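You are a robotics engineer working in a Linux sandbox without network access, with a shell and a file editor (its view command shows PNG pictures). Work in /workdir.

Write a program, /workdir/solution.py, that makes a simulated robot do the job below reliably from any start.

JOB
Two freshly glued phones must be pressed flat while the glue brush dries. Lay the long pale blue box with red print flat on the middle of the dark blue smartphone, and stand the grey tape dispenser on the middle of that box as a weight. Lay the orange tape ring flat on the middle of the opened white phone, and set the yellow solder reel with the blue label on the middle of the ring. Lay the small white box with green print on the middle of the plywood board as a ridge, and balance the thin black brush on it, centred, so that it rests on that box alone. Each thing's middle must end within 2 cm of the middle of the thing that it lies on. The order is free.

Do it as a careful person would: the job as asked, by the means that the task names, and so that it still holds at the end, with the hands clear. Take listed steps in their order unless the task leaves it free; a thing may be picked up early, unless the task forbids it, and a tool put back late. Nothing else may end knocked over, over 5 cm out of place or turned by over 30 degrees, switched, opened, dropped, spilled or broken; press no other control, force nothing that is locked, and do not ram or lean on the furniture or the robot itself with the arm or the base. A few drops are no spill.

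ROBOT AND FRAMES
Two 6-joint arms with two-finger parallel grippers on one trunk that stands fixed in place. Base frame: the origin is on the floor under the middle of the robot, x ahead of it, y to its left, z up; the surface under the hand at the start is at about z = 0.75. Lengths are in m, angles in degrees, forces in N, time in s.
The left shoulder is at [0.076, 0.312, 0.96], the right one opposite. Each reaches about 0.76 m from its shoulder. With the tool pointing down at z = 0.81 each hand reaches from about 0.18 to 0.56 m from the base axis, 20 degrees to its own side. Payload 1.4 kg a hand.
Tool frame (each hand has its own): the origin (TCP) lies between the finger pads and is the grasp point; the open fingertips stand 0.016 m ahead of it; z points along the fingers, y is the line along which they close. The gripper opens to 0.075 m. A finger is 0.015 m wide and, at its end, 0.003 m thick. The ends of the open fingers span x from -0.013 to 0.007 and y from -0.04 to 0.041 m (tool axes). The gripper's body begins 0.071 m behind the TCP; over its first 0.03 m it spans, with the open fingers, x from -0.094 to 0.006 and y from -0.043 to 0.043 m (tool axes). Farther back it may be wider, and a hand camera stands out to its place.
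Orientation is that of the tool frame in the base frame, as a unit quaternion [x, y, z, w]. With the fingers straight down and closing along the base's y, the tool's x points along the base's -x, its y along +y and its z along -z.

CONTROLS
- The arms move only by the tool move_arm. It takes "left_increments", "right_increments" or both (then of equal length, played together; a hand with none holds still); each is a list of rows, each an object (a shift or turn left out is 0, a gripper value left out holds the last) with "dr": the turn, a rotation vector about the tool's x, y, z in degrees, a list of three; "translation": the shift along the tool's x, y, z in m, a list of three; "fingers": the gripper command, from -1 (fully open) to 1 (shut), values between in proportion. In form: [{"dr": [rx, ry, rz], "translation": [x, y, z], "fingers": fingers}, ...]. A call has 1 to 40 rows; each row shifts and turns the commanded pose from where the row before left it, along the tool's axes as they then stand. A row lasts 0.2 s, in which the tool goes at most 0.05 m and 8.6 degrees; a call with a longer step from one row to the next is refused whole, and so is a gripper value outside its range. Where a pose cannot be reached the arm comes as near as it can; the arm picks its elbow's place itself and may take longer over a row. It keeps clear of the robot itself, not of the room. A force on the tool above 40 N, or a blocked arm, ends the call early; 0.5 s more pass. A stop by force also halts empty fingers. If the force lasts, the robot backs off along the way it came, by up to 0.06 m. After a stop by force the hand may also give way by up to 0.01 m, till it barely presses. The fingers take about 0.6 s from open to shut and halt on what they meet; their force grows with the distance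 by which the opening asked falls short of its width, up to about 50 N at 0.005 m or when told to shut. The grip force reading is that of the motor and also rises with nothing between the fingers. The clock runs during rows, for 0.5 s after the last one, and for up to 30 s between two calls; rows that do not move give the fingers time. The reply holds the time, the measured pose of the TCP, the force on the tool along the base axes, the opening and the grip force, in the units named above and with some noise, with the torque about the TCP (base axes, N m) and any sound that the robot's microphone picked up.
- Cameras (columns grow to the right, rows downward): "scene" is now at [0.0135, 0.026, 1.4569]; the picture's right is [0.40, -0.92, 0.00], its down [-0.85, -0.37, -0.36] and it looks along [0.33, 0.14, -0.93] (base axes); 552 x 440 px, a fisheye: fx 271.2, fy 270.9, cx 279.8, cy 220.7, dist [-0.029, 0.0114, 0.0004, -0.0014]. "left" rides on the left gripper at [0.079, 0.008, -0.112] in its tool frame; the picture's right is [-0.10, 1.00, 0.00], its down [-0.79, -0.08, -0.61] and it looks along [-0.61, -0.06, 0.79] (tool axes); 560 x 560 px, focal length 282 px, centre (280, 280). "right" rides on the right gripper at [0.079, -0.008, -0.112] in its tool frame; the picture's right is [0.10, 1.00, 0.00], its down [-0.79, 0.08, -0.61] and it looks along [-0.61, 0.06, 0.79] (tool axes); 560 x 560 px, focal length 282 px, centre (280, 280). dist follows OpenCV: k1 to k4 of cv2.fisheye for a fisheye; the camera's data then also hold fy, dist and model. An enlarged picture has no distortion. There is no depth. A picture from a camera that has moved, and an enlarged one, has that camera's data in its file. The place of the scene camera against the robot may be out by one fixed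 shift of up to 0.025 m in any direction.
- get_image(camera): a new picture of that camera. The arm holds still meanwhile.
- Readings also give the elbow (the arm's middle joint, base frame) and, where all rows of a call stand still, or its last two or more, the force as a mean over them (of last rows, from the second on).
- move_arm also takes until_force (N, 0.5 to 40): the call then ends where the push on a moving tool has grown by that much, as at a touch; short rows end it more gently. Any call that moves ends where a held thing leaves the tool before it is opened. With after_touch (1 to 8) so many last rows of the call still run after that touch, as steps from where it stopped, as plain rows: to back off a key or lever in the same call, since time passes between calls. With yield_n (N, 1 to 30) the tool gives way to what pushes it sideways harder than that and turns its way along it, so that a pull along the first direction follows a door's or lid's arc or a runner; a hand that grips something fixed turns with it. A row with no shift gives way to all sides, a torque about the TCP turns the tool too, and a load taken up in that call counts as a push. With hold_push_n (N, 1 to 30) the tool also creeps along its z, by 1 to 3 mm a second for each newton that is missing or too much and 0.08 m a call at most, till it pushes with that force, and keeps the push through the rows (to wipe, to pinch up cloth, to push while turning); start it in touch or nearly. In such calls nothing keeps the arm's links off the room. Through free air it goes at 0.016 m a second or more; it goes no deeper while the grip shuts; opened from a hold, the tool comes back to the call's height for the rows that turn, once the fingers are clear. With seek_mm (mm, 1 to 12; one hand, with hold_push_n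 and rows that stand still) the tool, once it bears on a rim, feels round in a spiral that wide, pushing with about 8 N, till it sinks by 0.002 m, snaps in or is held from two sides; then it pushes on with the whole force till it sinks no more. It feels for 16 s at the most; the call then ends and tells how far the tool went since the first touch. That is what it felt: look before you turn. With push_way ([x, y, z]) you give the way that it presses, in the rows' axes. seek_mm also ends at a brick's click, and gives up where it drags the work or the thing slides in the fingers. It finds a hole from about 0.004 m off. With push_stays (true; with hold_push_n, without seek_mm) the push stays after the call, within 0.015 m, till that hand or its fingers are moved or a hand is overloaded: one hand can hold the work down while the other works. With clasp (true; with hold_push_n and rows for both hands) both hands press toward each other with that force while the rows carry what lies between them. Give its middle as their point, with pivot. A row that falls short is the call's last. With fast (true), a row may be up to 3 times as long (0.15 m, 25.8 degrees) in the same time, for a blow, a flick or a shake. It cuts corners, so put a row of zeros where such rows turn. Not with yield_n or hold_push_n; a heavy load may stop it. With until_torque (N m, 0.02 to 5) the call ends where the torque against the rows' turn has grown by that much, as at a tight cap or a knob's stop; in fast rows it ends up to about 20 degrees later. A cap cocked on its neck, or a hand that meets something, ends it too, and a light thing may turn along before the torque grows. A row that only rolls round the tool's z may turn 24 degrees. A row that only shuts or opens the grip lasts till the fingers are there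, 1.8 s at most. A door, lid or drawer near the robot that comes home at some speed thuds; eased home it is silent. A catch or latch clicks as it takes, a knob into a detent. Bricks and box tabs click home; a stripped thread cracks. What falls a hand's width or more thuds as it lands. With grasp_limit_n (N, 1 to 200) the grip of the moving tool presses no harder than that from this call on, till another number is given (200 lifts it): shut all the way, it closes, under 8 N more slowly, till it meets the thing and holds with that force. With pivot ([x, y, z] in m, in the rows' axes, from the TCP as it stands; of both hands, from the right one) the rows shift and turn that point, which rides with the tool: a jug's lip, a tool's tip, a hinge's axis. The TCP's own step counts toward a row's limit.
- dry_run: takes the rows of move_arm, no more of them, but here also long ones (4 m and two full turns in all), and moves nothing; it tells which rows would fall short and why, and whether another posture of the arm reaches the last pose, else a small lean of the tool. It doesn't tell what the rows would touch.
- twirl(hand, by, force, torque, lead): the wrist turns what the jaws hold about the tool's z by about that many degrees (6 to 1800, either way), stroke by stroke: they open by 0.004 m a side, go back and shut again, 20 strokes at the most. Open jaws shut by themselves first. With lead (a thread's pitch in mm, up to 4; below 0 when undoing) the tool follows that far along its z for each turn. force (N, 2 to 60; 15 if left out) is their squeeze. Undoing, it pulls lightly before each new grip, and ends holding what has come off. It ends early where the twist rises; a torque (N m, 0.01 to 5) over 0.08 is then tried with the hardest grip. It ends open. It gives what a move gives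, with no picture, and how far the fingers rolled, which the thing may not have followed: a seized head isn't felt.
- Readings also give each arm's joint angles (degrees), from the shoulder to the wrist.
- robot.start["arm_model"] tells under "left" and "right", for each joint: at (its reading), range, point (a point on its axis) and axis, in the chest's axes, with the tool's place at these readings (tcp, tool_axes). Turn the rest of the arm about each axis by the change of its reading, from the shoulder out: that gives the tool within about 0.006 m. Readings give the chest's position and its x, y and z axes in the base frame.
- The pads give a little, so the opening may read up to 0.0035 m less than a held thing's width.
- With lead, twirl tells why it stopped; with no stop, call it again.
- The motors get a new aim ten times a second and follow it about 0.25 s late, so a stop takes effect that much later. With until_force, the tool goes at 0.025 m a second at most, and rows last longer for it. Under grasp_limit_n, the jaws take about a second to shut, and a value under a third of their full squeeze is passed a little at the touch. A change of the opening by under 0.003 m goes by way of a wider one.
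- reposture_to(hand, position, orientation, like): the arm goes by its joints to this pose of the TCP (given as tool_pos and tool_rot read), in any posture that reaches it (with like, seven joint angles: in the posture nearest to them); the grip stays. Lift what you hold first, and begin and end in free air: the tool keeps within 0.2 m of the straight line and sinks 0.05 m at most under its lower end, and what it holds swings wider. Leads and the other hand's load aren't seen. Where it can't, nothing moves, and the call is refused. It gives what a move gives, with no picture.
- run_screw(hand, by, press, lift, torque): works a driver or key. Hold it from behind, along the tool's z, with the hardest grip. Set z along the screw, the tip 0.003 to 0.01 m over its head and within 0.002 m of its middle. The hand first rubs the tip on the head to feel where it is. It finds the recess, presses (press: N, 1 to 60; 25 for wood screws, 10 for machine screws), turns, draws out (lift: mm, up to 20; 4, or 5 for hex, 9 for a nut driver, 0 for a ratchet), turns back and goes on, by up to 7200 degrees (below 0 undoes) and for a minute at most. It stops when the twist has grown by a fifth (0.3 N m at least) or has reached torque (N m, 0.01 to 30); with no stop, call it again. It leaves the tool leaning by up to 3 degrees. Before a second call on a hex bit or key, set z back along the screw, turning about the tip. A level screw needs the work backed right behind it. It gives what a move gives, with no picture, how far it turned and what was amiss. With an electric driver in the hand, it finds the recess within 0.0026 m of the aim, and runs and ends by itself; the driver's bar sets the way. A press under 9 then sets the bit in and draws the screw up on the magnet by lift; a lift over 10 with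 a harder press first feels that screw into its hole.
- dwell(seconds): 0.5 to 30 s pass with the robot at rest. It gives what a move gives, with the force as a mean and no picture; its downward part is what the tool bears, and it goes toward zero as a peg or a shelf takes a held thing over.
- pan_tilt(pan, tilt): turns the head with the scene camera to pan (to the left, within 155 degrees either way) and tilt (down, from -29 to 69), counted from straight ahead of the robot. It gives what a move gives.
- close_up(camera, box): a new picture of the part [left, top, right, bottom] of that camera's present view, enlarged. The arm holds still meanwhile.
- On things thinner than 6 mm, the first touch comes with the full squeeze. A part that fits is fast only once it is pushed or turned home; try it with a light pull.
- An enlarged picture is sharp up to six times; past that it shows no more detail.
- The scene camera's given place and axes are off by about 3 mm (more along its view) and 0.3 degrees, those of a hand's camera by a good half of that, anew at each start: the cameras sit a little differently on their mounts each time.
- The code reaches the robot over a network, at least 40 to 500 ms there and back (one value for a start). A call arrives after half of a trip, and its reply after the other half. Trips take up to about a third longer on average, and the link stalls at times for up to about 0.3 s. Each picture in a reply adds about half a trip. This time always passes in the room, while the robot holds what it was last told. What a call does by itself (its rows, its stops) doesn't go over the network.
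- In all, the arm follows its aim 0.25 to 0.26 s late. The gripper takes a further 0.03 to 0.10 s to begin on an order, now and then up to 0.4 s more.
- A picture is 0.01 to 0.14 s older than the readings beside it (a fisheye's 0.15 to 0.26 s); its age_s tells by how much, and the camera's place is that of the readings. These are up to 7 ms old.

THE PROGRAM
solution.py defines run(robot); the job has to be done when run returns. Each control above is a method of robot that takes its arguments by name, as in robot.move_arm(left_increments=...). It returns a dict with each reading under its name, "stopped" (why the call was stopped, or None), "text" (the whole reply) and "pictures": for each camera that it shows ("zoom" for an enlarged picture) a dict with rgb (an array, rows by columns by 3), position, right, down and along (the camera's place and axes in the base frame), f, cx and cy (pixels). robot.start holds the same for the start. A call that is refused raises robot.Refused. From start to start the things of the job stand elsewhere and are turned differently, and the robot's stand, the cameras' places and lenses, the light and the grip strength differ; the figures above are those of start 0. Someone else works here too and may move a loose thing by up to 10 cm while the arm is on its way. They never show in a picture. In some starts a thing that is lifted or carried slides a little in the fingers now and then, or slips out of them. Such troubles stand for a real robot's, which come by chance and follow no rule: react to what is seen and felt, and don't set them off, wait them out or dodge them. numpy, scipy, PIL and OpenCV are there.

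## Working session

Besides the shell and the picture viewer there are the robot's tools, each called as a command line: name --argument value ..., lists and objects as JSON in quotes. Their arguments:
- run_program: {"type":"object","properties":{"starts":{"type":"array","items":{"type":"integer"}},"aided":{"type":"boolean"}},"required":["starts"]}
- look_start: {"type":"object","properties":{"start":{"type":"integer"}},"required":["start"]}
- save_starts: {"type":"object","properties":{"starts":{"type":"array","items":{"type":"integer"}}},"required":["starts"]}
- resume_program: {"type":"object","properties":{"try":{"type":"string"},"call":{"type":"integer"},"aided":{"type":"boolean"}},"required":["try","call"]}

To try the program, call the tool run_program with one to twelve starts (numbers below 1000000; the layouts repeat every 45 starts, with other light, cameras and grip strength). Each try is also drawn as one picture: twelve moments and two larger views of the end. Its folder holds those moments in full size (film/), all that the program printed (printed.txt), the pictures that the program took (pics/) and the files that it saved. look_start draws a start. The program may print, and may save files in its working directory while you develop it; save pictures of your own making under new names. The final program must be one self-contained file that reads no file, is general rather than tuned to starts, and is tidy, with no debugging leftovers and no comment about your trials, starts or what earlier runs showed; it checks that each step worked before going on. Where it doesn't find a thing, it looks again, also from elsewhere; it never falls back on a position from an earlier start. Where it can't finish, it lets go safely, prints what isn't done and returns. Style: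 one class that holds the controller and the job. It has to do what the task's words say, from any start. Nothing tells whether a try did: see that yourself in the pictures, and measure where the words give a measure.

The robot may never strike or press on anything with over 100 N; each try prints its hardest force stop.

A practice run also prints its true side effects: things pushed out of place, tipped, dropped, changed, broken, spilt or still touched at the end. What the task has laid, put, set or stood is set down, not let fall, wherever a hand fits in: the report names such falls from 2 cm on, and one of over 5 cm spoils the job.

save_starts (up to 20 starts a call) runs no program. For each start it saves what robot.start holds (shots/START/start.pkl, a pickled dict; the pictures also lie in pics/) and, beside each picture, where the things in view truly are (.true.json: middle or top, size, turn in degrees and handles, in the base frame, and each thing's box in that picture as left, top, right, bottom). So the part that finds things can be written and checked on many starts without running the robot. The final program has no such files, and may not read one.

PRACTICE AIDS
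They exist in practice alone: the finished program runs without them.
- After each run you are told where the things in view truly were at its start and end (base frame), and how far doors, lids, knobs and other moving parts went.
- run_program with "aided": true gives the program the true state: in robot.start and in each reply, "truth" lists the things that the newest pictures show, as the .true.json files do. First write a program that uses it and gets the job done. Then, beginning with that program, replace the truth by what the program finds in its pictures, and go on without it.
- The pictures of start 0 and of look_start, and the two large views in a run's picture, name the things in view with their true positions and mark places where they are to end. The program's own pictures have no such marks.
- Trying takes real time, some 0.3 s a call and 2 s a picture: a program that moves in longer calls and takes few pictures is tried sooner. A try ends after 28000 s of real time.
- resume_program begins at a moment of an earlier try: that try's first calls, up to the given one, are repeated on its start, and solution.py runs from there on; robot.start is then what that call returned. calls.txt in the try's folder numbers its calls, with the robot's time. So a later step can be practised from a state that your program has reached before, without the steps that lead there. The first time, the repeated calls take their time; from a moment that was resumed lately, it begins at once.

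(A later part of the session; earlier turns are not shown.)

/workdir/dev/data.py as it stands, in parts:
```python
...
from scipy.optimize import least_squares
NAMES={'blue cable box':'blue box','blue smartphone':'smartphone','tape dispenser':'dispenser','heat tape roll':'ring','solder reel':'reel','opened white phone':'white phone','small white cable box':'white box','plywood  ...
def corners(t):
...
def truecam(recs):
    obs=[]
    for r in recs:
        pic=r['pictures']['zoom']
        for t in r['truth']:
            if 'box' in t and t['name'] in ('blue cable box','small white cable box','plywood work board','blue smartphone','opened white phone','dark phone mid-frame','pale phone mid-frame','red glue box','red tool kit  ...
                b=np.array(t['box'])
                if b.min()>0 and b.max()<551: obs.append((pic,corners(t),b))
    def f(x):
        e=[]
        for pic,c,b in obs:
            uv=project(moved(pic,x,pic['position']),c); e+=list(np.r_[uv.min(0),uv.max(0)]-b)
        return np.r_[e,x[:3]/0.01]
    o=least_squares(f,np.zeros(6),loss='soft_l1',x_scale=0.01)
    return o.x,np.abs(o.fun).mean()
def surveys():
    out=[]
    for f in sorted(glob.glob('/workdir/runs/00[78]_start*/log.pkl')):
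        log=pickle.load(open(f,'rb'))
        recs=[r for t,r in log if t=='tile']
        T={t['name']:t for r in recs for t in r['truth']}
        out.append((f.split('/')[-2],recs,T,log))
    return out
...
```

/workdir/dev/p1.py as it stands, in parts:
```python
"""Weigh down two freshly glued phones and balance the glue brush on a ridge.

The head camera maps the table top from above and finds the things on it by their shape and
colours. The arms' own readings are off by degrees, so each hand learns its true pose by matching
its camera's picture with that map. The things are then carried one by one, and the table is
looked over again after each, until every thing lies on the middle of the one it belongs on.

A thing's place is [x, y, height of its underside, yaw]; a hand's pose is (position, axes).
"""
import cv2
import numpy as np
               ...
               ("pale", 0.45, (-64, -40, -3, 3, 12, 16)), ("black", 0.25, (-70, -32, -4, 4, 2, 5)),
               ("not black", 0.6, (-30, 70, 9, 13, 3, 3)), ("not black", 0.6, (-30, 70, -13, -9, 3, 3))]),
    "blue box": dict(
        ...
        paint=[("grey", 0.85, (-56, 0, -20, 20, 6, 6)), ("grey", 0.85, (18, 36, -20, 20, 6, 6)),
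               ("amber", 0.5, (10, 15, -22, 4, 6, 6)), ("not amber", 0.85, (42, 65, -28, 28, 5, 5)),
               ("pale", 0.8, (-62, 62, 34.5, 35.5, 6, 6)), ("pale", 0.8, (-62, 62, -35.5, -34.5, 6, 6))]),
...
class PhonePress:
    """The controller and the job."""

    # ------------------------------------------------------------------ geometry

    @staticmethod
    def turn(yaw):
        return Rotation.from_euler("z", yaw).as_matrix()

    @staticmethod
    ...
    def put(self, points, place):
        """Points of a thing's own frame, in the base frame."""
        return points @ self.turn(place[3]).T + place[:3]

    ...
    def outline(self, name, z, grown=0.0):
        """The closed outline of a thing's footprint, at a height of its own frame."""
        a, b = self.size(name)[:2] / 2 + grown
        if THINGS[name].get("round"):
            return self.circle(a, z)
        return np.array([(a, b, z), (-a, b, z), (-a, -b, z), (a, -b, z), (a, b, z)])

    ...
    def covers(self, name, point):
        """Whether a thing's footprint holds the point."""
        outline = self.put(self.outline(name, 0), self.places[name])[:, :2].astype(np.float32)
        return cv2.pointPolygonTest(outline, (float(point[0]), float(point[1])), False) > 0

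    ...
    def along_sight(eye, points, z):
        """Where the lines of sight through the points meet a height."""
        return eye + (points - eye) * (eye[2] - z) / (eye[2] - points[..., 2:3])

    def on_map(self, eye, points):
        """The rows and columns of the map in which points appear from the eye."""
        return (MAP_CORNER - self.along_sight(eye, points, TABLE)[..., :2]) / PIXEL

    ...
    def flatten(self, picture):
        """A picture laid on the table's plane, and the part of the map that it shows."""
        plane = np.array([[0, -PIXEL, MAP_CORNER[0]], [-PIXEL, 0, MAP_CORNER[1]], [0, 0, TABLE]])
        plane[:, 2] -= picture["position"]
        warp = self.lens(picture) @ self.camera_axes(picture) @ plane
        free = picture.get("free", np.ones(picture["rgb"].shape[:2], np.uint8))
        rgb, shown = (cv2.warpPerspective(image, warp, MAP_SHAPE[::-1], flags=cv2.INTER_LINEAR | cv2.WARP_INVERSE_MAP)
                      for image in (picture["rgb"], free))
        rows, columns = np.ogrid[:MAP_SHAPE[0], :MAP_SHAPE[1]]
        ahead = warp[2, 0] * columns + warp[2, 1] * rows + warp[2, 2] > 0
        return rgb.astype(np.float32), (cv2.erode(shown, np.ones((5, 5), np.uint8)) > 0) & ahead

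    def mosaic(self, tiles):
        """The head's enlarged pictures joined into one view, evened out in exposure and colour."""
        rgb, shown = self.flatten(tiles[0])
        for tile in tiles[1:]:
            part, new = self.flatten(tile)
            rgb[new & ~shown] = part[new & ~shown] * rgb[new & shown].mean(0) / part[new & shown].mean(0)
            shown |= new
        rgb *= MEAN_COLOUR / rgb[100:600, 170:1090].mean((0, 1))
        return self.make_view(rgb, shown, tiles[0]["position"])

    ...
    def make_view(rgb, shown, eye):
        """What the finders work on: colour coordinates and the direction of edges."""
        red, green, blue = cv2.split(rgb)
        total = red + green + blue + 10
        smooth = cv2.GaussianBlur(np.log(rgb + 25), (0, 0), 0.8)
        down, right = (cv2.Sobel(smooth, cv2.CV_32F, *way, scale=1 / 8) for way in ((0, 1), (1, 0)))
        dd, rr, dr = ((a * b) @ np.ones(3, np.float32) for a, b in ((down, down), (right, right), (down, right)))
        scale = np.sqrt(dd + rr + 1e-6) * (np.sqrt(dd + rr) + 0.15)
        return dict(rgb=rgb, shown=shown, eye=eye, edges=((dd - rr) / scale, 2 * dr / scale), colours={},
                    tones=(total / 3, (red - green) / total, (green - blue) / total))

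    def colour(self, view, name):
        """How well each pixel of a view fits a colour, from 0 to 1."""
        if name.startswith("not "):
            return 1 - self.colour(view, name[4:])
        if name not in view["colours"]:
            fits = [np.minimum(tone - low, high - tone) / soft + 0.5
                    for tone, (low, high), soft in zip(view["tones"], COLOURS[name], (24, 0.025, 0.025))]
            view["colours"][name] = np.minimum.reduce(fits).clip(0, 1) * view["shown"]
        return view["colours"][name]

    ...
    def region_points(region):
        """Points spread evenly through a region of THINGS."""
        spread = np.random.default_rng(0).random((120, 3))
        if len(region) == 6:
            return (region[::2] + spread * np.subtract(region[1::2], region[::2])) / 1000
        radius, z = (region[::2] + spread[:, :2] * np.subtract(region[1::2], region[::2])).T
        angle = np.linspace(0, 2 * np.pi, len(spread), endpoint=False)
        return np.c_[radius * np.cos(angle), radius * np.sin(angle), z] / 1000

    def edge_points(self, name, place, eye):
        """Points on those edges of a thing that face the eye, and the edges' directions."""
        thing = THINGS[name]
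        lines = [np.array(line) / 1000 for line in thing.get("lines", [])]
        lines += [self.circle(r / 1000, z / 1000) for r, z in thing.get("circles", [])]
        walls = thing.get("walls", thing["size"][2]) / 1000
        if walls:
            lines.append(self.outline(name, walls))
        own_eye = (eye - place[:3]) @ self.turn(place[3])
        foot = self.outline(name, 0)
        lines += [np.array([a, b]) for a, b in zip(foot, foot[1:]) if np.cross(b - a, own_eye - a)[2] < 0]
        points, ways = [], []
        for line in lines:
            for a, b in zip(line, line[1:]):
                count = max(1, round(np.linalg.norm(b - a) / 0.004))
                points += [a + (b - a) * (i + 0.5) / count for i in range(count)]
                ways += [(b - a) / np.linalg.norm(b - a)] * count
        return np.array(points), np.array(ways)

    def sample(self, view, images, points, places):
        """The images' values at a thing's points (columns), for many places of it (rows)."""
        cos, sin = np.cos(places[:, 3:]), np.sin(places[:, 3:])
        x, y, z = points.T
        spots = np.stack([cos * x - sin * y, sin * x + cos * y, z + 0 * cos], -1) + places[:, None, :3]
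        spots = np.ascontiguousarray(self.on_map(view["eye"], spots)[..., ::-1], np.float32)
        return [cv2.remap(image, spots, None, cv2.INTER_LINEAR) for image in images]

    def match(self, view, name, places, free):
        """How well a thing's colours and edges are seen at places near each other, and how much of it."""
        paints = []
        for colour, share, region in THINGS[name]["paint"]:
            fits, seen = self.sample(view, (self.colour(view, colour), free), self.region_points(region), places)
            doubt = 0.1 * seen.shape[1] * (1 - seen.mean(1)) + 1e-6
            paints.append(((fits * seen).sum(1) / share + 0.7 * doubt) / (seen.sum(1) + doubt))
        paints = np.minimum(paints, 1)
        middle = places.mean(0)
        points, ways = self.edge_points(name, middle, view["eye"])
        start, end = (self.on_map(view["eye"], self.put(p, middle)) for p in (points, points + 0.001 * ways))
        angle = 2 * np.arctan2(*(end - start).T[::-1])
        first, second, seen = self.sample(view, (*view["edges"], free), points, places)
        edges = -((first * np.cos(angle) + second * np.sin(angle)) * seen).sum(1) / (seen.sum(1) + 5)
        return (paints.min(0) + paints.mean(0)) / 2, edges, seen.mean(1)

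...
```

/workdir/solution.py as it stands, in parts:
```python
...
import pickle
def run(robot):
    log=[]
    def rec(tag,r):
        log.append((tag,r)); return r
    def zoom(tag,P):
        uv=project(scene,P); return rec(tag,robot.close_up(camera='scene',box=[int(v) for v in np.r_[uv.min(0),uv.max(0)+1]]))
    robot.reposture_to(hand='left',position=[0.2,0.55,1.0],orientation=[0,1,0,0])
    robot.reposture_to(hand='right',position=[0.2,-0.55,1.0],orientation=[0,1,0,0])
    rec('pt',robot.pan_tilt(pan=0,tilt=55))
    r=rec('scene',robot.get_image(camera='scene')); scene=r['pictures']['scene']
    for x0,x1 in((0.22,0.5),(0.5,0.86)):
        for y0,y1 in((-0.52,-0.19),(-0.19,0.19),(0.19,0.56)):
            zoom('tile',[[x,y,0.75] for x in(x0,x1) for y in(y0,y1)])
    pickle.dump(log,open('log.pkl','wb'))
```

View /workdir/dev/m.png

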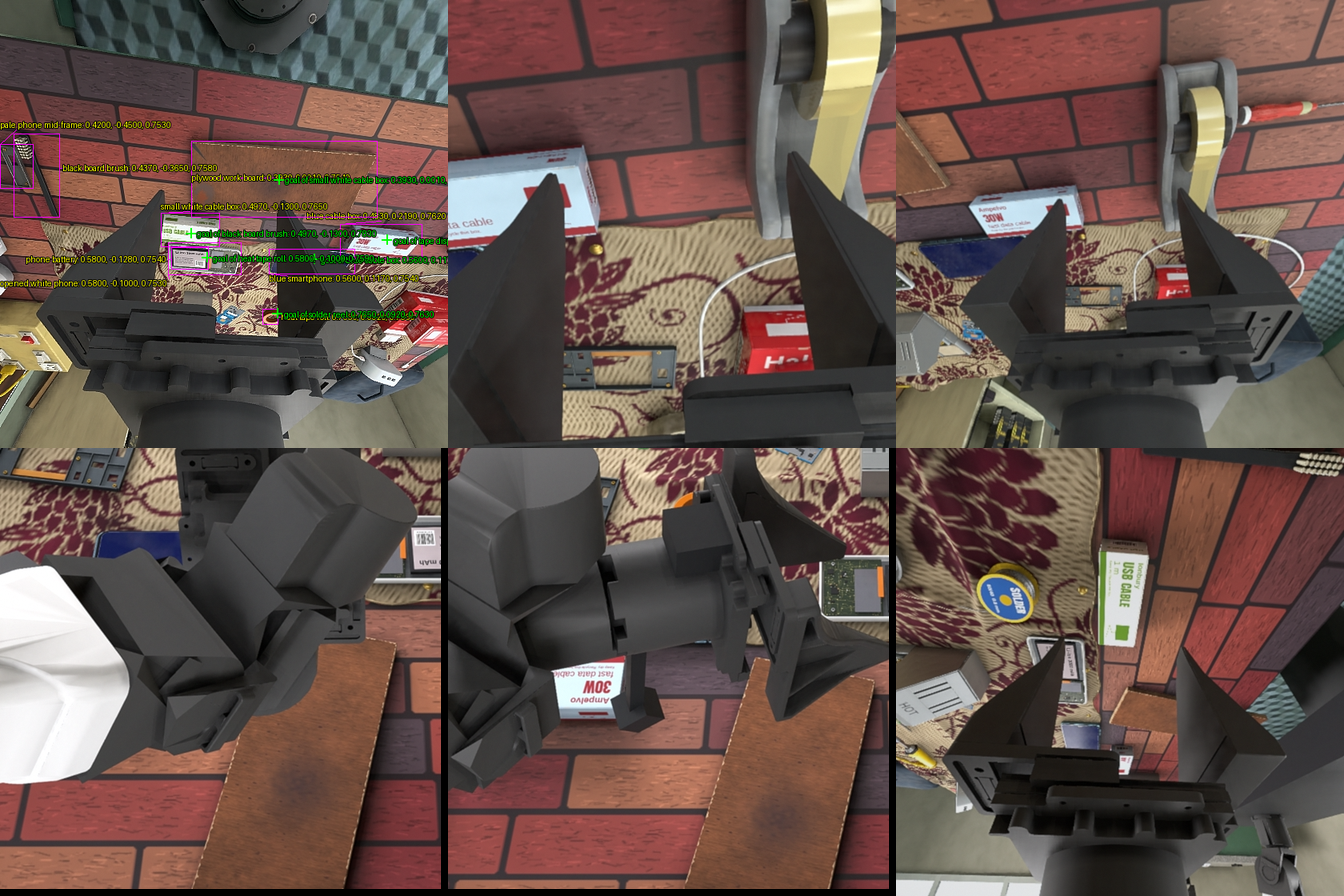

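```bash
cd /workdir && cat > dev/main.py <<'EOF'
"""Weigh down two freshly glued phones and balance the glue brush on a ridge.

The head camera maps the table top from above and finds the things on it by their shape and
colours. The arms' own readings are off by degrees, so each hand learns its true pose by matching
its camera's picture with that map. The things are then carried one by one, and the table is
looked over again after each, until every thing lies on the middle of the one it belongs on.

A thing's place is [x, y, height of its underside, yaw]. A hand's pose is [x, y, z, heading, tilt]:
the fingers close level, across the heading, and lean toward it by the tilt.
"""
import cv2
import numpy as np
from scipy.optimize import least_squares
from scipy.spatial.transform import Rotation

# What goes on what, in the preferred order.
JOB = {"ring": "white phone", "reel": "ring", "white box": "board", "brush": "white box",
       "blue box": "smartphone", "dispenser": "blue box"}

# The map shows the table's plane at 1 mm a pixel, with x upward and y to the left.
TABLE = 0.75
MAP_CORNER = np.array([0.92, 0.64])
MAP_SHAPE = (800, 1260)
PIXEL = 0.001
TILES_X, TILES_Y = ((0.22, 0.5), (0.5, 0.86)), ((-0.19, 0.19), (-0.52, -0.19), (0.19, 0.56))
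MEAN_COLOUR = np.array([138, 100, 90], np.float32)

# Ranges of brightness, of (R - G) / (R + G + B) and of (G - B) / (R + G + B).
COLOURS = {
    "white": ((135, 999), (-0.06, 0.04), (-0.06, 0.045)),
    "pale": ((95, 999), (-0.06, 0.055), (-0.06, 0.085)),
    "grey": ((45, 235), (-0.04, 0.055), (-0.04, 0.035)),
    "black": ((0, 66), (-0.06, 0.05), (-0.06, 0.05)),
    "red": ((0, 190), (0.17, 1), (-0.09, 0.06)),
    "green": ((50, 215), (-1, -0.02), (0.085, 1)),
    "navy": ((15, 150), (-0.15, 0.03), (-1, -0.04)),
    "blue": ((55, 235), (-1, -0.015), (-1, -0.035)),
    "yellow": ((45, 230), (-0.02, 0.15), (0.11, 1)),
    "orange": ((30, 210), (0.17, 0.5), (0.125, 1)),
    "amber": ((70, 235), (0.055, 0.5), (0.055, 1)),
    "cream": ((135, 999), (-0.05, 0.075), (0.02, 0.17)),
    "brown": ((55, 140), (0.12, 0.23), (0.05, 0.12)),
}

# Sizes in mm, in the thing's own axes (x along it, z up from its underside).
# paint: (colour, share of the region that shows it, region); a region is a block
#   (x0, x1, y0, y1, z0, z1) or a band round the axis (r0, r1, z0, z1).
# lines: further sharp edges, as (x, y, z) corners; circles: the like, as (r, z).
# walls: the height of its upright sides, where that is not its whole height.
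THINGS = {
    "dispenser": dict(
        size=(150, 58, 72), walls=0,
        paint=[("cream", 0.7, (-48, -12, -6, 6, 67, 71)), ("cream", 0.85, (10, 60, -6, 6, 58, 63)),
               ("grey", 0.8, (68, 73, 13, 25, 52, 53)), ("grey", 0.8, (68, 73, -25, -13, 52, 53)),
               ("grey", 0.55, (-70, 60, -26, 26, 5, 25))],
        lines=[[(-72, 27 * s, 24), (-60, 27 * s, 42), (-35, 27 * s, 52), (20, 27 * s, 33), (40, 27 * s, 34),
                (56, 27 * s, 53), (74, 27 * s, 53)] for s in (-1, 1)]
        + [[(-53, 9.5 * s, 62), (-40, 9.5 * s, 70), (-24, 9.5 * s, 72), (70, 9.5 * s, 55)] for s in (-1, 1)]
        + [[(75, -25, 53), (75, 25, 53)]]),
    "reel": dict(
        size=(52, 52, 26), round=True, circles=[(23, 26)],
        paint=[("blue", 0.65, (8, 21, 26, 26)), ("yellow", 0.7, (24, 25, 26, 26)),
               ("white", 0.35, (-16, -8, -12, 12, 26, 26))]),
    "blue box": dict(
        size=(120, 50, 24), lines=[[(-58, -18, 24), (58, -18, 24)]],
        paint=[("white", 0.75, (-57, -2, -14, 23, 24, 24)), ("white", 0.95, (2, 22, -14, 23, 24, 24)),
               ("red", 0.9, (29, 46, 0, 12, 24, 24)), ("red", 0.6, (-50, -31, 1, 10, 24, 24))]),
    "white box": dict(
        size=(100, 40, 30), lines=[[(-48, -15, 30), (48, -15, 30)]],
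        paint=[("white", 0.7, (-47, -2, -12, 18, 30, 30)), ("white", 0.95, (2, 18, -12, 18, 30, 30)),
               ("green", 0.9, (24, 38, 0, 9, 30, 30)), ("green", 0.7, (-45, 45, -19, -16, 30, 30))]),
    "smartphone": dict(
        size=(158, 76, 9), walls=7,
        paint=[("navy", 0.9, (-73, 0, -32, 32, 9, 9)), ("navy", 0.9, (0, 73, -32, 32, 9, 9))]),
    "white phone": dict(
        size=(142, 72, 7),
        paint=[("grey", 0.85, (-56, 0, -20, 20, 6, 6)), ("grey", 0.85, (18, 36, -20, 20, 6, 6)),
               ("amber", 0.5, (10, 15, -22, 4, 6, 6)), ("not amber", 0.85, (42, 65, -28, 28, 5, 5)),
               ("pale", 0.8, (-62, 62, 34.5, 35.5, 6, 6)), ("pale", 0.8, (-62, 62, -35.5, -34.5, 6, 6))]),
    "board": dict(
        size=(266, 108, 9),
        paint=[("brown", 0.85, (-126, -30, -48, 48, 9, 9)), ("brown", 0.85, (30, 126, -48, 48, 9, 9))]),
    "ring": dict(
        size=(52, 52, 12), round=True, circles=[(17.5, 12)],
        paint=[("amber", 0.85, (19, 25, 12, 12)), ("orange", 0.35, (26, 26, 2, 9)),
               ("orange", 0.3, (17.5, 17.5, 2, 9))]),
    "brush": dict(
        size=(140, 9, 16), walls=5,
        paint=[("black", 0.9, (-25, 20, -2, 2, 3, 5)), ("black", 0.9, (20, 66, -2, 2, 3, 5)),
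               ("pale", 0.45, (-64, -40, -3, 3, 12, 16)), ("black", 0.25, (-70, -32, -4, 4, 2, 5)),
               ("not black", 0.6, (-30, 70, 9, 13, 3, 3)), ("not black", 0.6, (-30, 70, -13, -9, 3, 3))]),
}
# Matches (colours + 1.5 edges) at which a thing is still there, newly found, and beyond doubt.
STILL_THERE, FOUND, CERTAIN = 1.05, 1.3, 1.45

# How each thing is gripped. tips: heights of the fingertips over its underside; shifts: distances
# from its middle, along it (both in mm, best first); squeeze in N; tilt: the most, in degrees;
# turn: its yaw on its support, in degrees, and how much that matters.
GRIPS = {
    "ring": dict(tips=(1,), shifts=(0,), squeeze=20, tilt=45, turn=(0, 0)),
    "reel": dict(tips=(3,), shifts=(0,), squeeze=25, tilt=45, turn=(0, 0)),
    "white box": dict(tips=(6, 12), shifts=(0, -18, 18), squeeze=20, tilt=40, turn=(0, 0)),
    "brush": dict(tips=(0,), shifts=(0, 15, 30), squeeze=20, tilt=40, turn=(90, 1)),
    "blue box": dict(tips=(5, 11), shifts=(0, -20, 20), squeeze=20, tilt=45, turn=(0, 0.6)),
    "dispenser": dict(tips=(13,), shifts=(0,), squeeze=200, tilt=35, turn=(0, 1)),
}
REEL_TAIL = 0.006  # the reel's loose wire end shifts its middle off its axis

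# The arms: where they swivel, and their links from the shoulder to the fingers.
ARM_BASES = {"left": np.array([0.06, 0.3, 0.96]), "right": np.array([0.06, -0.3, 0.96])}
SHOULDER_OUT, UPPER_ARM, FOREARM, ELBOW_OFFSET, WRIST_LINK = 0.02, 0.264, 0.2522, np.radians(13.76), 0.074
WRIST_TO_TCP = np.array([0.044, 0, 0.1663])
DOWN = np.diag([-1.0, 1.0, -1.0])
PARKED = {"left": np.array([0.2, 0.55, 0.97, 0.6, 0.0]), "right": np.array([0.2, -0.55, 0.97, -0.6, 0.0])}

# The gripper in its own axes. A finger's sections, as (z, front x, back x, thickness).
FINGER = ((0.016, 0.007, -0.008, 0.003), (0.0, 0.009, -0.014, 0.008), (-0.02, 0.011, -0.027, 0.015),
          (-0.04, 0.013, -0.041, 0.024), (-0.062, 0.015, -0.056, 0.034))
FINGERTIP = np.array([0.003, 0, 0.016])
WIDEST = 0.075
RAIL_ROW = 372  # a hand's picture shows only the gripper from this row on


class PhonePress:
    """The controller and the job."""

    def __init__(self, robot):
        self.robot = robot
        self.state = robot.start
        self.places = {}
        self.homes = {}
        self.errors = {hand: np.zeros(6) for hand in ARM_BASES}
        self.openings = dict.fromkeys(ARM_BASES, WIDEST)
        self.held = None
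        self.tile_boxes = []
        self.camera_drop = 0.0
        self.table_view = None
        self.table_detail = {}
        self.tries = dict.fromkeys(JOB, 0)

    # ------------------------------------------------------------------ geometry

    @staticmethod
    def turn(yaw):
        return Rotation.from_euler("z", yaw).as_matrix()

    @staticmethod
    def way(heading):
        return np.stack([np.cos(heading), np.sin(heading)], -1)

    @staticmethod
    def wrap(angle):
        return (angle + np.pi) % (2 * np.pi) - np.pi

    @staticmethod
    def size(name):
        return np.array(THINGS[name]["size"]) / 1000

    def top(self, name):
        return self.places[name][2] + self.size(name)[2]

    def put(self, points, place):
        """Points of a thing's own frame, in the base frame."""
        return points @ self.turn(place[3]).T + place[:3]

    @staticmethod
    def circle(radius, z, count=40):
        angles = np.linspace(0, 2 * np.pi, count + 1)
        return np.c_[radius * np.cos(angles), radius * np.sin(angles), np.full(count + 1, z)]

    def outline(self, name, z):
        """The closed outline of a thing's footprint, at a height of its own frame."""
        a, b = self.size(name)[:2] / 2
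        if THINGS[name].get("round"):
            return self.circle(a, z)
        return np.array([(a, b, z), (-a, b, z), (-a, -b, z), (a, -b, z), (a, b, z)])

    def hull(self, name, grown):
        """Points that enclose a thing where it is, with a margin."""
        if THINGS[name].get("walls") == 0:
            upper = np.concatenate(THINGS[name]["lines"]) / 1000
        else:
            upper = self.outline(name, self.size(name)[2])
        points = np.r_[self.outline(name, 0), upper][:, None] + self.circle(grown, 0, 8)
        return self.put(points.reshape(-1, 3), self.places[name])

    def covers(self, name, point):
        """Whether a thing's footprint holds the point."""
        outline = self.put(self.outline(name, 0), self.places[name])[:, :2].astype(np.float32)
        return cv2.pointPolygonTest(outline, (float(point[0]), float(point[1])), False) > 0

    def load(self, name):
        """The things that lie over this one, highest first."""
        over = [other for other, place in self.places.items()
                if other != name and place[2] > self.top(name) - 0.002 and self.covers(name, place)]
        return sorted(over, key=self.top, reverse=True)

    # ------------------------------------------------------------------ pictures

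    @staticmethod
    def camera_axes(picture):
        return np.array([picture["right"], picture["down"], picture["along"]])

    def project(self, picture, points):
        x, y, z = self.camera_axes(picture) @ (np.asarray(points) - picture["position"]).T
        if "dist" in picture:
            off = np.hypot(x, y) + 1e-9
            angle = np.arctan2(off, z)
            z = off / (angle * np.polyval([*picture["dist"][::-1], 1], angle ** 2))
        return np.c_[picture["cx"] + picture["f"] * x / z, picture["cy"] + picture["f"] * y / z]

    def sights(self, picture, pixels):
        """The unit lines of sight through pixels of a picture without distortion."""
        rays = np.c_[pixels - (picture["cx"], picture["cy"]), np.full(len(pixels), picture["f"])]
        return rays @ self.camera_axes(picture) / np.linalg.norm(rays, axis=1, keepdims=True)

    @staticmethod
    def along_sight(eye, points, z):
        """Where the lines of sight through the points meet a height."""
        return eye + (points - eye) * (eye[2] - z) / np.maximum(eye[2] - points[..., 2:3], 0.002)

    def on_map(self, eye, points):
        """The rows and columns of the map in which points appear from the eye."""
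        return (MAP_CORNER - self.along_sight(eye, points, TABLE)[..., :2]) / PIXEL

    @staticmethod
    def fill(image, columns_rows, value):
        cv2.fillConvexPoly(image, cv2.convexHull(np.round(columns_rows).astype(np.int32, order="C")), value)

    @staticmethod
    def lens(picture):
        return np.array([[picture["f"], 0, picture["cx"] - 0.5], [0, picture["f"], picture["cy"] - 0.5], [0, 0, 1]])

    def flatten(self, picture):
        """A picture laid on the table's plane, and the part of the map that it shows."""
        plane = np.array([[0, -PIXEL, MAP_CORNER[0]], [-PIXEL, 0, MAP_CORNER[1]], [0, 0, TABLE]])
        plane[:, 2] -= picture["position"]
        warp = self.lens(picture) @ self.camera_axes(picture) @ plane
        free = picture.get("free", np.ones(picture["rgb"].shape[:2], np.uint8))
        rgb, shown = (cv2.warpPerspective(image, warp, MAP_SHAPE[::-1], flags=cv2.INTER_LINEAR | cv2.WARP_INVERSE_MAP)
                      for image in (picture["rgb"], free))
        rows, columns = np.ogrid[:MAP_SHAPE[0], :MAP_SHAPE[1]]
        ahead = warp[2, 0] * columns + warp[2, 1] * rows + warp[2, 2] > 0
        return rgb.astype(np.float32), (cv2.erode(shown, np.ones((5, 5), np.uint8)) > 0) & ahead

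    def mosaic(self, tiles):
        """The head's enlarged pictures joined into one view, evened out in exposure and colour."""
        tiles = [dict(tile, position=np.subtract(tile["position"], (0, 0, self.camera_drop))) for tile in tiles]
        rgb, shown = self.flatten(tiles[0])
        for tile in tiles[1:]:
            part, new = self.flatten(tile)
            rgb[new & ~shown] = part[new & ~shown] * rgb[new & shown].mean(0) / part[new & shown].mean(0)
            shown |= new
        rgb *= MEAN_COLOUR / rgb[100:600, 170:1090].mean((0, 1))
        return self.make_view(rgb, shown, tiles[0]["position"])

    @staticmethod
    def make_view(rgb, shown, eye):
        """What the finders work on: colour coordinates and the direction of edges."""
        red, green, blue = cv2.split(rgb)
        total = red + green + blue + 10
        smooth = cv2.GaussianBlur(np.log(rgb + 25), (0, 0), 0.8)
        down, right = (cv2.Sobel(smooth, cv2.CV_32F, *way, scale=1 / 8) for way in ((0, 1), (1, 0)))
        dd, rr, dr = ((a * b) @ np.ones(3, np.float32) for a, b in ((down, down), (right, right), (down, right)))
        scale = np.sqrt(dd + rr + 1e-6) * (np.sqrt(dd + rr) + 0.15)
        return dict(rgb=rgb, shown=shown, eye=eye, edges=((dd - rr) / scale, 2 * dr / scale), colours={},
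                    tones=(total / 3, (red - green) / total, (green - blue) / total))

    def colour(self, view, name):
        """How well each pixel of a view fits a colour, from 0 to 1."""
        if name.startswith("not "):
            return 1 - self.colour(view, name[4:])
        if name not in view["colours"]:
            fits = [np.minimum(tone - low, high - tone) / soft + 0.5
                    for tone, (low, high), soft in zip(view["tones"], COLOURS[name], (24, 0.025, 0.025))]
            view["colours"][name] = np.minimum.reduce(fits).clip(0, 1) * view["shown"]
        return view["colours"][name]

    def bare(self, shown, eye, names):
        """The part of what is shown that the named things leave free, seen from the eye."""
        free = shown.astype(np.float32)
        for name in names:
            self.fill(free, self.on_map(eye, self.hull(name, 0.005))[:, ::-1], 0)
        return free

    # ------------------------------------------------------------------ finding things

    @staticmethod
    def region_points(region):
        """Points spread evenly through a region of THINGS."""
        spread = np.random.default_rng(0).random((120, 3))
        if len(region) == 6:
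            return (region[::2] + spread * np.subtract(region[1::2], region[::2])) / 1000
        radius, z = (region[::2] + spread[:, :2] * np.subtract(region[1::2], region[::2])).T
        angle = np.linspace(0, 2 * np.pi, len(spread), endpoint=False)
        return np.c_[radius * np.cos(angle), radius * np.sin(angle), z] / 1000

    def edge_points(self, name, place, eye):
        """Points on those edges of a thing that face the eye, and the edges' directions."""
        thing = THINGS[name]
        lines = [np.array(line) / 1000 for line in thing.get("lines", [])]
        lines += [self.circle(r / 1000, z / 1000) for r, z in thing.get("circles", [])]
        walls = thing.get("walls", thing["size"][2]) / 1000
        if walls:
            lines.append(self.outline(name, walls))
        own_eye = (eye - place[:3]) @ self.turn(place[3])
        foot = self.outline(name, 0)
        lines += [np.array([a, b]) for a, b in zip(foot, foot[1:]) if np.cross(b - a, own_eye - a)[2] < 0]
        points, ways = [], []
        for line in lines:
            for a, b in zip(line, line[1:]):
                count = max(1, round(np.linalg.norm(b - a) / 0.004))
                points += [a + (b - a) * (i + 0.5) / count for i in range(count)]
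                ways += [(b - a) / np.linalg.norm(b - a)] * count
        return np.array(points), np.array(ways)

    def sample(self, view, images, points, places):
        """The images' values at a thing's points (columns), for many places of it (rows)."""
        cos, sin = np.cos(places[:, 3:]), np.sin(places[:, 3:])
        x, y, z = points.T
        spots = np.stack([cos * x - sin * y, sin * x + cos * y, z + 0 * cos], -1) + places[:, None, :3]
        spots = np.ascontiguousarray(self.on_map(view["eye"], spots)[..., ::-1], np.float32)
        return [cv2.remap(image, spots, None, cv2.INTER_LINEAR) for image in images]

    def match(self, view, name, places, free):
        """How well a thing's colours and edges are seen at places near each other, and how much of it."""
        paints = []
        for colour, share, region in THINGS[name]["paint"]:
            fits, seen = self.sample(view, (self.colour(view, colour), free), self.region_points(region), places)
            doubt = 0.1 * seen.shape[1] * (1 - seen.mean(1)) + 1e-6
            paints.append(((fits * seen).sum(1) / share + 0.7 * doubt) / (seen.sum(1) + doubt))
        paints = np.minimum(paints, 1)
        middle = places.mean(0)
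        points, ways = self.edge_points(name, middle, view["eye"])
        start, end = (self.on_map(view["eye"], self.put(p, middle)) for p in (points, points + 0.001 * ways))
        angle = 2 * np.arctan2(*(end - start).T[::-1])
        first, second, seen = self.sample(view, (*view["edges"], free), points, places)
        edges = -((first * np.cos(angle) + second * np.sin(angle)) * seen).sum(1) / (seen.sum(1) + 5)
        return (paints.min(0) + paints.mean(0)) / 2 + 1.5 * edges, seen.mean(1)

    def fit(self, view, name, guess, steps=(0.002, 0.0005)):
        """The match of a thing at its best place near a guess, the share of it in view, and that place."""
        level = guess[2] + max(0.002, self.size(name)[2] - 0.008)
        hiding = [other for other in self.places if other != name and self.top(other) > level]
        free = self.bare(view["shown"], view["eye"], hiding)
        grid = np.mgrid[-4:5, -4:5, 0:1, -3:4].reshape(4, -1).T
        lever = 0.01 if THINGS[name].get("round") else 0.4 * self.size(name)[0]
        for step in steps:
            places = guess + grid * (step, step, 0, step / lever)
            scores, seen = self.match(view, name, places, free)
            best = np.argmax(scores - step * np.linalg.norm(grid, axis=1))
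            guess = places[best]
        return scores[best], seen[best], guess

    def guesses(self, view, name, around):
        """The places where a view shows a thing's colours best; near a given place, if there is one."""
        coarse, layers, eye = 3, [], view["eye"]
        shape = (MAP_SHAPE[1] // coarse, MAP_SHAPE[0] // coarse)
        below_eye = self.on_map(eye, eye * (1, 1, 0))
        foot = TABLE if around is None else around[2]
        free = self.bare(view["shown"], eye, [self.held["name"]] if self.held else [])
        for colour, share, region in THINGS[name]["paint"]:
            points = self.region_points(region)
            zoom = (eye[2] - TABLE) / max(eye[2] - foot - points[:, 2].mean(), 0.01)
            warp = np.c_[np.eye(2) * coarse * zoom, below_eye[::-1] * (1 - zoom)]
            fits = cv2.blur(np.where(free > 0, self.colour(view, colour) / share, np.float32(0.4)), (coarse, coarse))
            layers.append((points, cv2.warpAffine(fits, warp, shape, flags=cv2.INTER_LINEAR | cv2.WARP_INVERSE_MAP)))
        half = int(self.size(name)[0] * 0.6 / PIXEL / coarse) + 1
        yaws = np.radians(np.arange(0, 360, 30 if THINGS[name].get("round") else 5))
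        scores = []
        for yaw in yaws:
            shares = []
            for points, layer in layers:
                kernel = np.zeros((2 * half + 1,) * 2, np.float32)
                cells = (half - (points @ self.turn(yaw).T)[:, :2] / PIXEL / coarse).round().astype(int)
                np.add.at(kernel, tuple(cells.T), 1 / len(cells))
                shares.append(cv2.filter2D(layer, -1, kernel, borderType=cv2.BORDER_CONSTANT))
            scores.append(np.min(shares, 0).clip(0, 1) + np.mean(np.clip(shares, 0, 1.3), 0))
        best, turns = np.max(scores, 0), np.argmax(scores, 0)
        spots = MAP_CORNER - np.indices(best.shape).transpose(1, 2, 0) * coarse * PIXEL
        if around is not None:
            best[np.linalg.norm(spots - around[:2], axis=2) > 0.14] = 0
        for _ in range(8):
            cell = np.unravel_index(best.argmax(), best.shape)
            yield self.resting(name, np.array([*spots[cell], foot, yaws[turns[cell]]]), eye)
            best[np.linalg.norm(spots - spots[cell], axis=2) < 0.014] = 0

    def resting(self, name, place, eye):
        """A thing's place moved along the line of sight until it rests on what is there."""
        rise = self.size(name)[2] / 2
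        middle = place[:3] + (0, 0, rise)
        above = self.load(name) if name in self.places else []
        for other in sorted(self.places, key=self.top, reverse=True):
            spot = self.along_sight(eye, middle, self.top(other) + rise)
            if name in JOB and other not in (name, "brush", *above) and self.covers(other, spot):
                return np.r_[spot[:2], self.top(other), place[3]]
        return np.r_[self.along_sight(eye, middle, TABLE + rise)[:2], TABLE, place[3]]

    def track(self, view, name):
        """Whether a thing is still about where it was; if it is too much hidden to tell, it counts as there."""
        score, seen, place = self.fit(view, name, self.places[name])
        if seen < 0.15:
            return True
        if score < CERTAIN:
            other_score, other_place = self.search(view, name, self.places[name])
            if other_score > max(FOUND, score + 0.05):
                self.places[name] = other_place
                return True
        if score > STILL_THERE and seen > 0.35:
            self.places[name] = place
        return score > STILL_THERE

    def search(self, view, name, around=None):
        """The best match for a thing in a view, and its place."""
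        fits = [self.fit(view, name, guess) for guess in self.guesses(view, name, around)]
        return max(((score * (seen > 0.35), place) for score, seen, place in fits), key=lambda found: found[0])

    def find_missing(self, view):
        for name in THINGS:
            if name not in self.places:
                score, place = self.search(view, name)
                if score > FOUND:
                    self.places[name] = place
                    self.homes.setdefault(name, place)

    def head_tiles(self):
        return [self.robot.close_up(camera="scene", box=box)["pictures"]["zoom"] for box in self.tile_boxes]

    def set_up_head(self):
        """Aim the head at the table, and correct its camera's height by the things' known sizes."""
        self.state = self.robot.pan_tilt(pan=0, tilt=55)
        scene = self.robot.get_image(camera="scene")["pictures"]["scene"]
        for ys in TILES_Y:
            for xs in TILES_X:
                corners = self.project(scene, [(x, y, TABLE) for x in xs for y in ys])
                self.tile_boxes.append([int(v) for v in np.r_[corners.min(0), corners.max(0) + 1]])
        tiles = self.head_tiles()
        view = self.mosaic(tiles)
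        self.find_missing(view)
        drops = np.linspace(-0.035, 0.035, 15)
        scores = -(drops / 0.1) ** 2
        for name in {"board", "blue box", "white box"} & set(self.places):
            place = self.places[name]
            for i, drop in enumerate(drops):
                raised = np.r_[self.along_sight(view["eye"], place[:3], place[2] + drop), place[3]]
                scores[i] += self.fit(view, name, raised, (0.0007, 0.0003))[0] * self.size(name)[0] / 0.25
        self.camera_drop = np.average(drops, weights=np.exp((scores - scores.max()) / 0.02))
        for place in self.places.values():
            place[:2] = self.along_sight(view["eye"], place[:3], place[2] + self.camera_drop)[:2]
        return tiles

    def survey(self, tiles):
        """Bring the map and the places of all things up to date."""
        view = self.table_view = self.mosaic(tiles)
        for name in sorted(self.places, key=self.top, reverse=True):
            if not self.track(view, name):
                del self.places[name]
        self.find_missing(view)
        view["bare"] = self.bare(view["shown"], view["eye"], self.places)
        self.table_detail = {coarse: self.detail(view["rgb"], view["bare"], coarse) for coarse in (1, 2)}

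    # ------------------------------------------------------------------ where a hand truly is

    @staticmethod
    def detail(rgb, free, coarse):
        """The table's fine pattern without the lighting, where it is free."""
        small = (MAP_SHAPE[1] // coarse, MAP_SHAPE[0] // coarse)
        level = np.log(cv2.resize(rgb, small, interpolation=cv2.INTER_AREA) + 12)
        free = cv2.resize(free, small, interpolation=cv2.INTER_AREA)
        mean = cv2.GaussianBlur(level * free[..., None], (0, 0), 8 / coarse)
        mean /= cv2.GaussianBlur(free, (0, 0), 8 / coarse)[..., None] + 1e-3
        return (cv2.GaussianBlur(level, (0, 0), 0.8) - mean) * free[..., None], free

    def corrected(self, picture, hand, error):
        """A hand's picture with its camera turned about the TCP and shifted by an error of the readings."""
        twist, tcp = Rotation.from_rotvec(error[:3]), self.reading(hand)[0]
        axes = {key: twist.apply(np.array(picture[key])) for key in ("right", "down", "along")}
        return dict(picture, position=tcp + twist.apply(picture["position"] - tcp) + error[3:], **axes)

    def landmarks(self, picture, coarse, half, reach):
        """Patches of the table in a hand's picture: their pixels, and where the map has them."""
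        rgb, shown = self.flatten(picture)
        eye = picture["position"]
        detail, free = self.detail(rgb, self.bare(shown, eye, self.places), coarse)
        known, known_free = self.table_detail[coarse]
        rays = self.sights(picture, np.mgrid[10:560:18, 10:RAIL_ROW:18].reshape(2, -1).T)
        cells = self.on_map(eye, eye + 0.1 * rays[rays[:, 2] < -0.32]) / coarse
        spacing, wide, pairs = round(0.7 * half), half + reach, []
        for i, j in np.unique((cells / spacing).round().astype(int), axis=0) * spacing:
            patch = np.s_[i - half:i + half + 1, j - half:j + half + 1]
            if not (wide <= i < free.shape[0] - wide and wide <= j < free.shape[1] - wide):
                continue
            if free[patch].mean() < 0.8 or known_free[patch].mean() < 0.5:
                continue
            scores = cv2.matchTemplate(known[i - wide:i + wide + 1, j - wide:j + wide + 1], detail[patch],
                                       cv2.TM_CCOEFF_NORMED)
            a, b = np.unravel_index(scores.argmax(), scores.shape)
            if scores[a, b] > 0.5 and 0 < a < 2 * reach and 0 < b < 2 * reach:
                fine = [(low - high) / (2 * (low - 2 * peak + high) - 1e-9)
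                        for low, peak, high in (scores[a - 1:a + 2, b], scores[a, b - 1:b + 2])]
                pairs.append([(i, j), (i + a + fine[0] - reach, j + b + fine[1] - reach)])
        spots = MAP_CORNER - (np.reshape(pairs, (-1, 2, 2)) * coarse + (coarse - 1) / 2) * PIXEL
        seen, mapped = (np.c_[spots[:, k], np.full(len(spots), TABLE)] for k in (0, 1))
        return self.project(picture, seen), mapped

    def register(self, picture, hand):
        """The error of a hand's readings that makes its picture fit the map, or None."""
        error = before = self.errors[hand]

        def misses(error, pixels, mapped):
            moved = self.corrected(picture, hand, error)
            eye = moved["position"]
            return (self.along_sight(eye, eye + self.sights(moved, pixels), TABLE) - mapped)[:, :2]

        for coarse, half, reach, tolerance in ((2, 12, 26, 0.002), (1, 16, 14, 0.001), (1, 14, 4, 0.0006)):
            pixels, mapped = self.landmarks(self.corrected(picture, hand, error), coarse, half, reach)
            if len(pixels) < 8:
                continue
            agreed, _, _, kept = cv2.solvePnPRansac(mapped, pixels - 0.5, self.lens(picture), None, iterationsCount=400,
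                                                    reprojectionError=3000 * tolerance, flags=cv2.SOLVEPNP_AP3P)
            if agreed and len(kept) >= 7:
                pair = pixels[kept[:, 0]], mapped[kept[:, 0]]
                error = least_squares(
                    lambda e: np.r_[misses(e, *pair).ravel() / tolerance, (e - before) / ([0.06] * 3 + [0.015] * 3)],
                    error, loss="soft_l1", x_scale=0.02).x
        if len(pixels) < 10:
            return None
        fitting = np.linalg.norm(misses(error, pixels, mapped), axis=1) < 0.0015
        return error if fitting.sum() >= 10 and fitting.mean() > 0.5 else None

    def look(self, hand):
        """Learn a hand's true pose from its camera, and give its view of the table."""
        picture = dict(self.robot.get_image(camera=hand)["pictures"][hand])
        picture["rgb"] = cv2.GaussianBlur(picture["rgb"], (0, 0), 0.7)
        picture["free"] = free = np.ones(picture["rgb"].shape[:2], np.uint8)
        free[RAIL_ROW:] = 0
        tcp, axes = self.reading(hand)
        for finger in self.fingers(self.width(hand)):
            corners = self.project(picture, tcp + finger @ axes.T)
            self.fill(free, (corners[:, None] + self.circle(9, 0, 8)[:, :2]).reshape(-1, 2), 0)
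        error = self.register(picture, hand)
        if error is None:
            raise RuntimeError(f"the {hand} hand's picture does not fit the map")
        self.errors[hand] = error
        self.follow_held()
        picture = self.corrected(picture, hand, error)
        rgb, shown = self.flatten(picture)
        eye = picture["position"]
        rows, columns = np.ogrid[:MAP_SHAPE[0], :MAP_SHAPE[1]]
        row, column = self.on_map(eye, eye * (1, 1, 0))
        near = np.hypot(rows - row, columns - column) * PIXEL < 3 * (eye[2] - TABLE)
        both = near & (self.bare(shown, eye, self.places) * self.table_view["bare"] > 0)
        rgb *= np.median((self.table_view["rgb"][both] + 1) / (rgb[both] + 1), axis=0)
        return self.make_view(rgb, shown, eye)

    # ------------------------------------------------------------------ the arms

    def reading(self, hand):
        return np.array(self.state[f"{hand}_tool_pos"]), Rotation.from_quat(self.state[f"{hand}_tool_rot"]).as_matrix()

    def width(self, hand):
        return self.state[f"{hand}_grip_width"]

    @staticmethod
    def axes(poses):
        """The tool's axes at a pose, or at many."""
        return Rotation.from_euler("ZY", poses[..., 3:] * (1, -1)).as_matrix() @ DOWN

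    def unwound(self, hand, poses):
        """The poses with their headings counted as the wrist rolls, from straight out."""
        out = np.arctan2(*(poses[..., 1::-1] - ARM_BASES[hand][1::-1]).T).T
        poses = poses.copy()
        poses[..., 3] = out + self.wrap(poses[..., 3] - out)
        return poses

    def pose(self, hand):
        """A hand's true pose."""
        tcp, axes = self.reading(hand)
        axes = Rotation.from_rotvec(self.errors[hand][:3]).as_matrix() @ axes
        heading = np.arctan2(-axes[0, 1], axes[1, 1])
        tilt = np.arctan2(axes[:2, 2] @ self.way(heading), -axes[2, 2])
        return self.unwound(hand, np.r_[tcp + self.errors[hand][3:], heading, tilt])

    def as_read(self, hand, poses):
        """What the readings show when a hand is truly at these poses."""
        error = self.errors[hand]
        return poses[..., :3] - error[3:], Rotation.from_rotvec(-error[:3]).as_matrix() @ self.axes(poses)

    def slack(self, hand, poses):
        """How far poses lie within an arm's reach: 1 is ample, below 0 is out of reach."""
        tcp, axes = self.as_read(hand, poses)
        x, y, z = (tcp - axes @ WRIST_TO_TCP - ARM_BASES[hand]).T
        own = self.turn(-np.arctan2(y, x)) @ axes
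        lean, side = np.arctan2(own[:, 0, 2], -own[:, 2, 2]), np.arcsin(own[:, 1, 2].clip(-1, 1))
        roll = np.arctan2(-own[:, 1, 0], own[:, 1, 1])
        out, up = np.hypot(x, y) - WRIST_LINK * np.sin(lean) - SHOULDER_OUT, z + WRIST_LINK * np.cos(lean)
        stretch = np.hypot(out, up)
        bend = np.arccos(np.clip((stretch ** 2 - UPPER_ARM ** 2 - FOREARM ** 2) / (2 * UPPER_ARM * FOREARM), -1, 1))
        shoulder = np.arctan2(out, up) - np.arctan2(FOREARM * np.sin(bend), UPPER_ARM + FOREARM * np.cos(bend))
        pitch = np.pi - lean - shoulder - bend - ELBOW_OFFSET
        joints = np.radians([86, 86, 115]) - np.abs(np.c_[pitch, side, roll])
        return np.c_[joints / 0.2, (0.512 - stretch) / 0.02, (out - 0.09) / 0.05].min(1)

    def command(self, hand, rows, **options):
        self.state = self.robot.move_arm(**{f"{hand}_increments": rows}, **options)
        self.follow_held()
        if self.state["stopped"]:
            raise RuntimeError(f"the {hand} arm stopped: {self.state['stopped']}")

    def step_to(self, hand, poses, pace):
        """One call that takes a hand through the poses, by at most `pace` a row."""
        tcp, axes = self.reading(hand)
        rows = []
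        for next_tcp, next_axes in zip(*self.as_read(hand, poses)):
            twist = Rotation.from_matrix(axes.T @ next_axes).as_rotvec()
            count = int(max(np.linalg.norm(next_tcp - tcp) / pace, np.linalg.norm(twist) / 0.13)) + 1
            for _ in range(count):
                shift = axes.T @ (next_tcp - tcp) / count
                rows.append({"translation": shift.tolist(), "dr": np.degrees(twist / count).tolist()})
                axes = axes @ Rotation.from_rotvec(twist / count).as_matrix()
            tcp = next_tcp
        for first in range(0, len(rows), 40):
            self.command(hand, rows[first:first + 40])

    def go(self, hand, goal, within=0.004, pace=0.025):
        """Move a hand straight to a pose, in stages that each make up for the soft joints' lag."""
        start, goal = self.pose(hand), self.unwound(hand, goal)
        stages = int(max(np.linalg.norm((goal - start)[:3]) / (6 * pace), abs(goal - start)[3] / 0.9)) + 1
        for poses in np.split(np.linspace(start, goal, 3 * stages + 1)[1:], stages):
            self.step_to(hand, poses, pace)
        for _ in range(3):
            if self.gap(self.pose(hand), goal) < within:
                break
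            self.step_to(hand, goal[None], pace)

    def gap(self, pose, other):
        """How far two poses are apart, with a turn counted as its swing at 4 cm."""
        return max(np.linalg.norm((pose - other)[:3]), 0.04 * np.abs(self.wrap(pose - other)[3:]).max())

    @staticmethod
    def raised(poses, height):
        return poses + (0, 0, height, 0, 0)

    def set_fingers(self, hand, opening, **options):
        self.openings[hand] = opening
        self.command(hand, [{"fingers": 1 - 2 * opening / WIDEST}, {}], **options)

    # ------------------------------------------------------------------ keeping clear

    @staticmethod
    def fingers(opening):
        """Points on the two fingers, in the tool's axes."""
        return [np.array([(x, side * (opening / 2 + y), z) for z, front, back, thick in FINGER
                          for x in (front, back) for y in (0, thick)]) for side in (-1, 1)]

    def gripper_points(self, opening):
        """Points on the whole gripper; those of its body and camera with a margin."""
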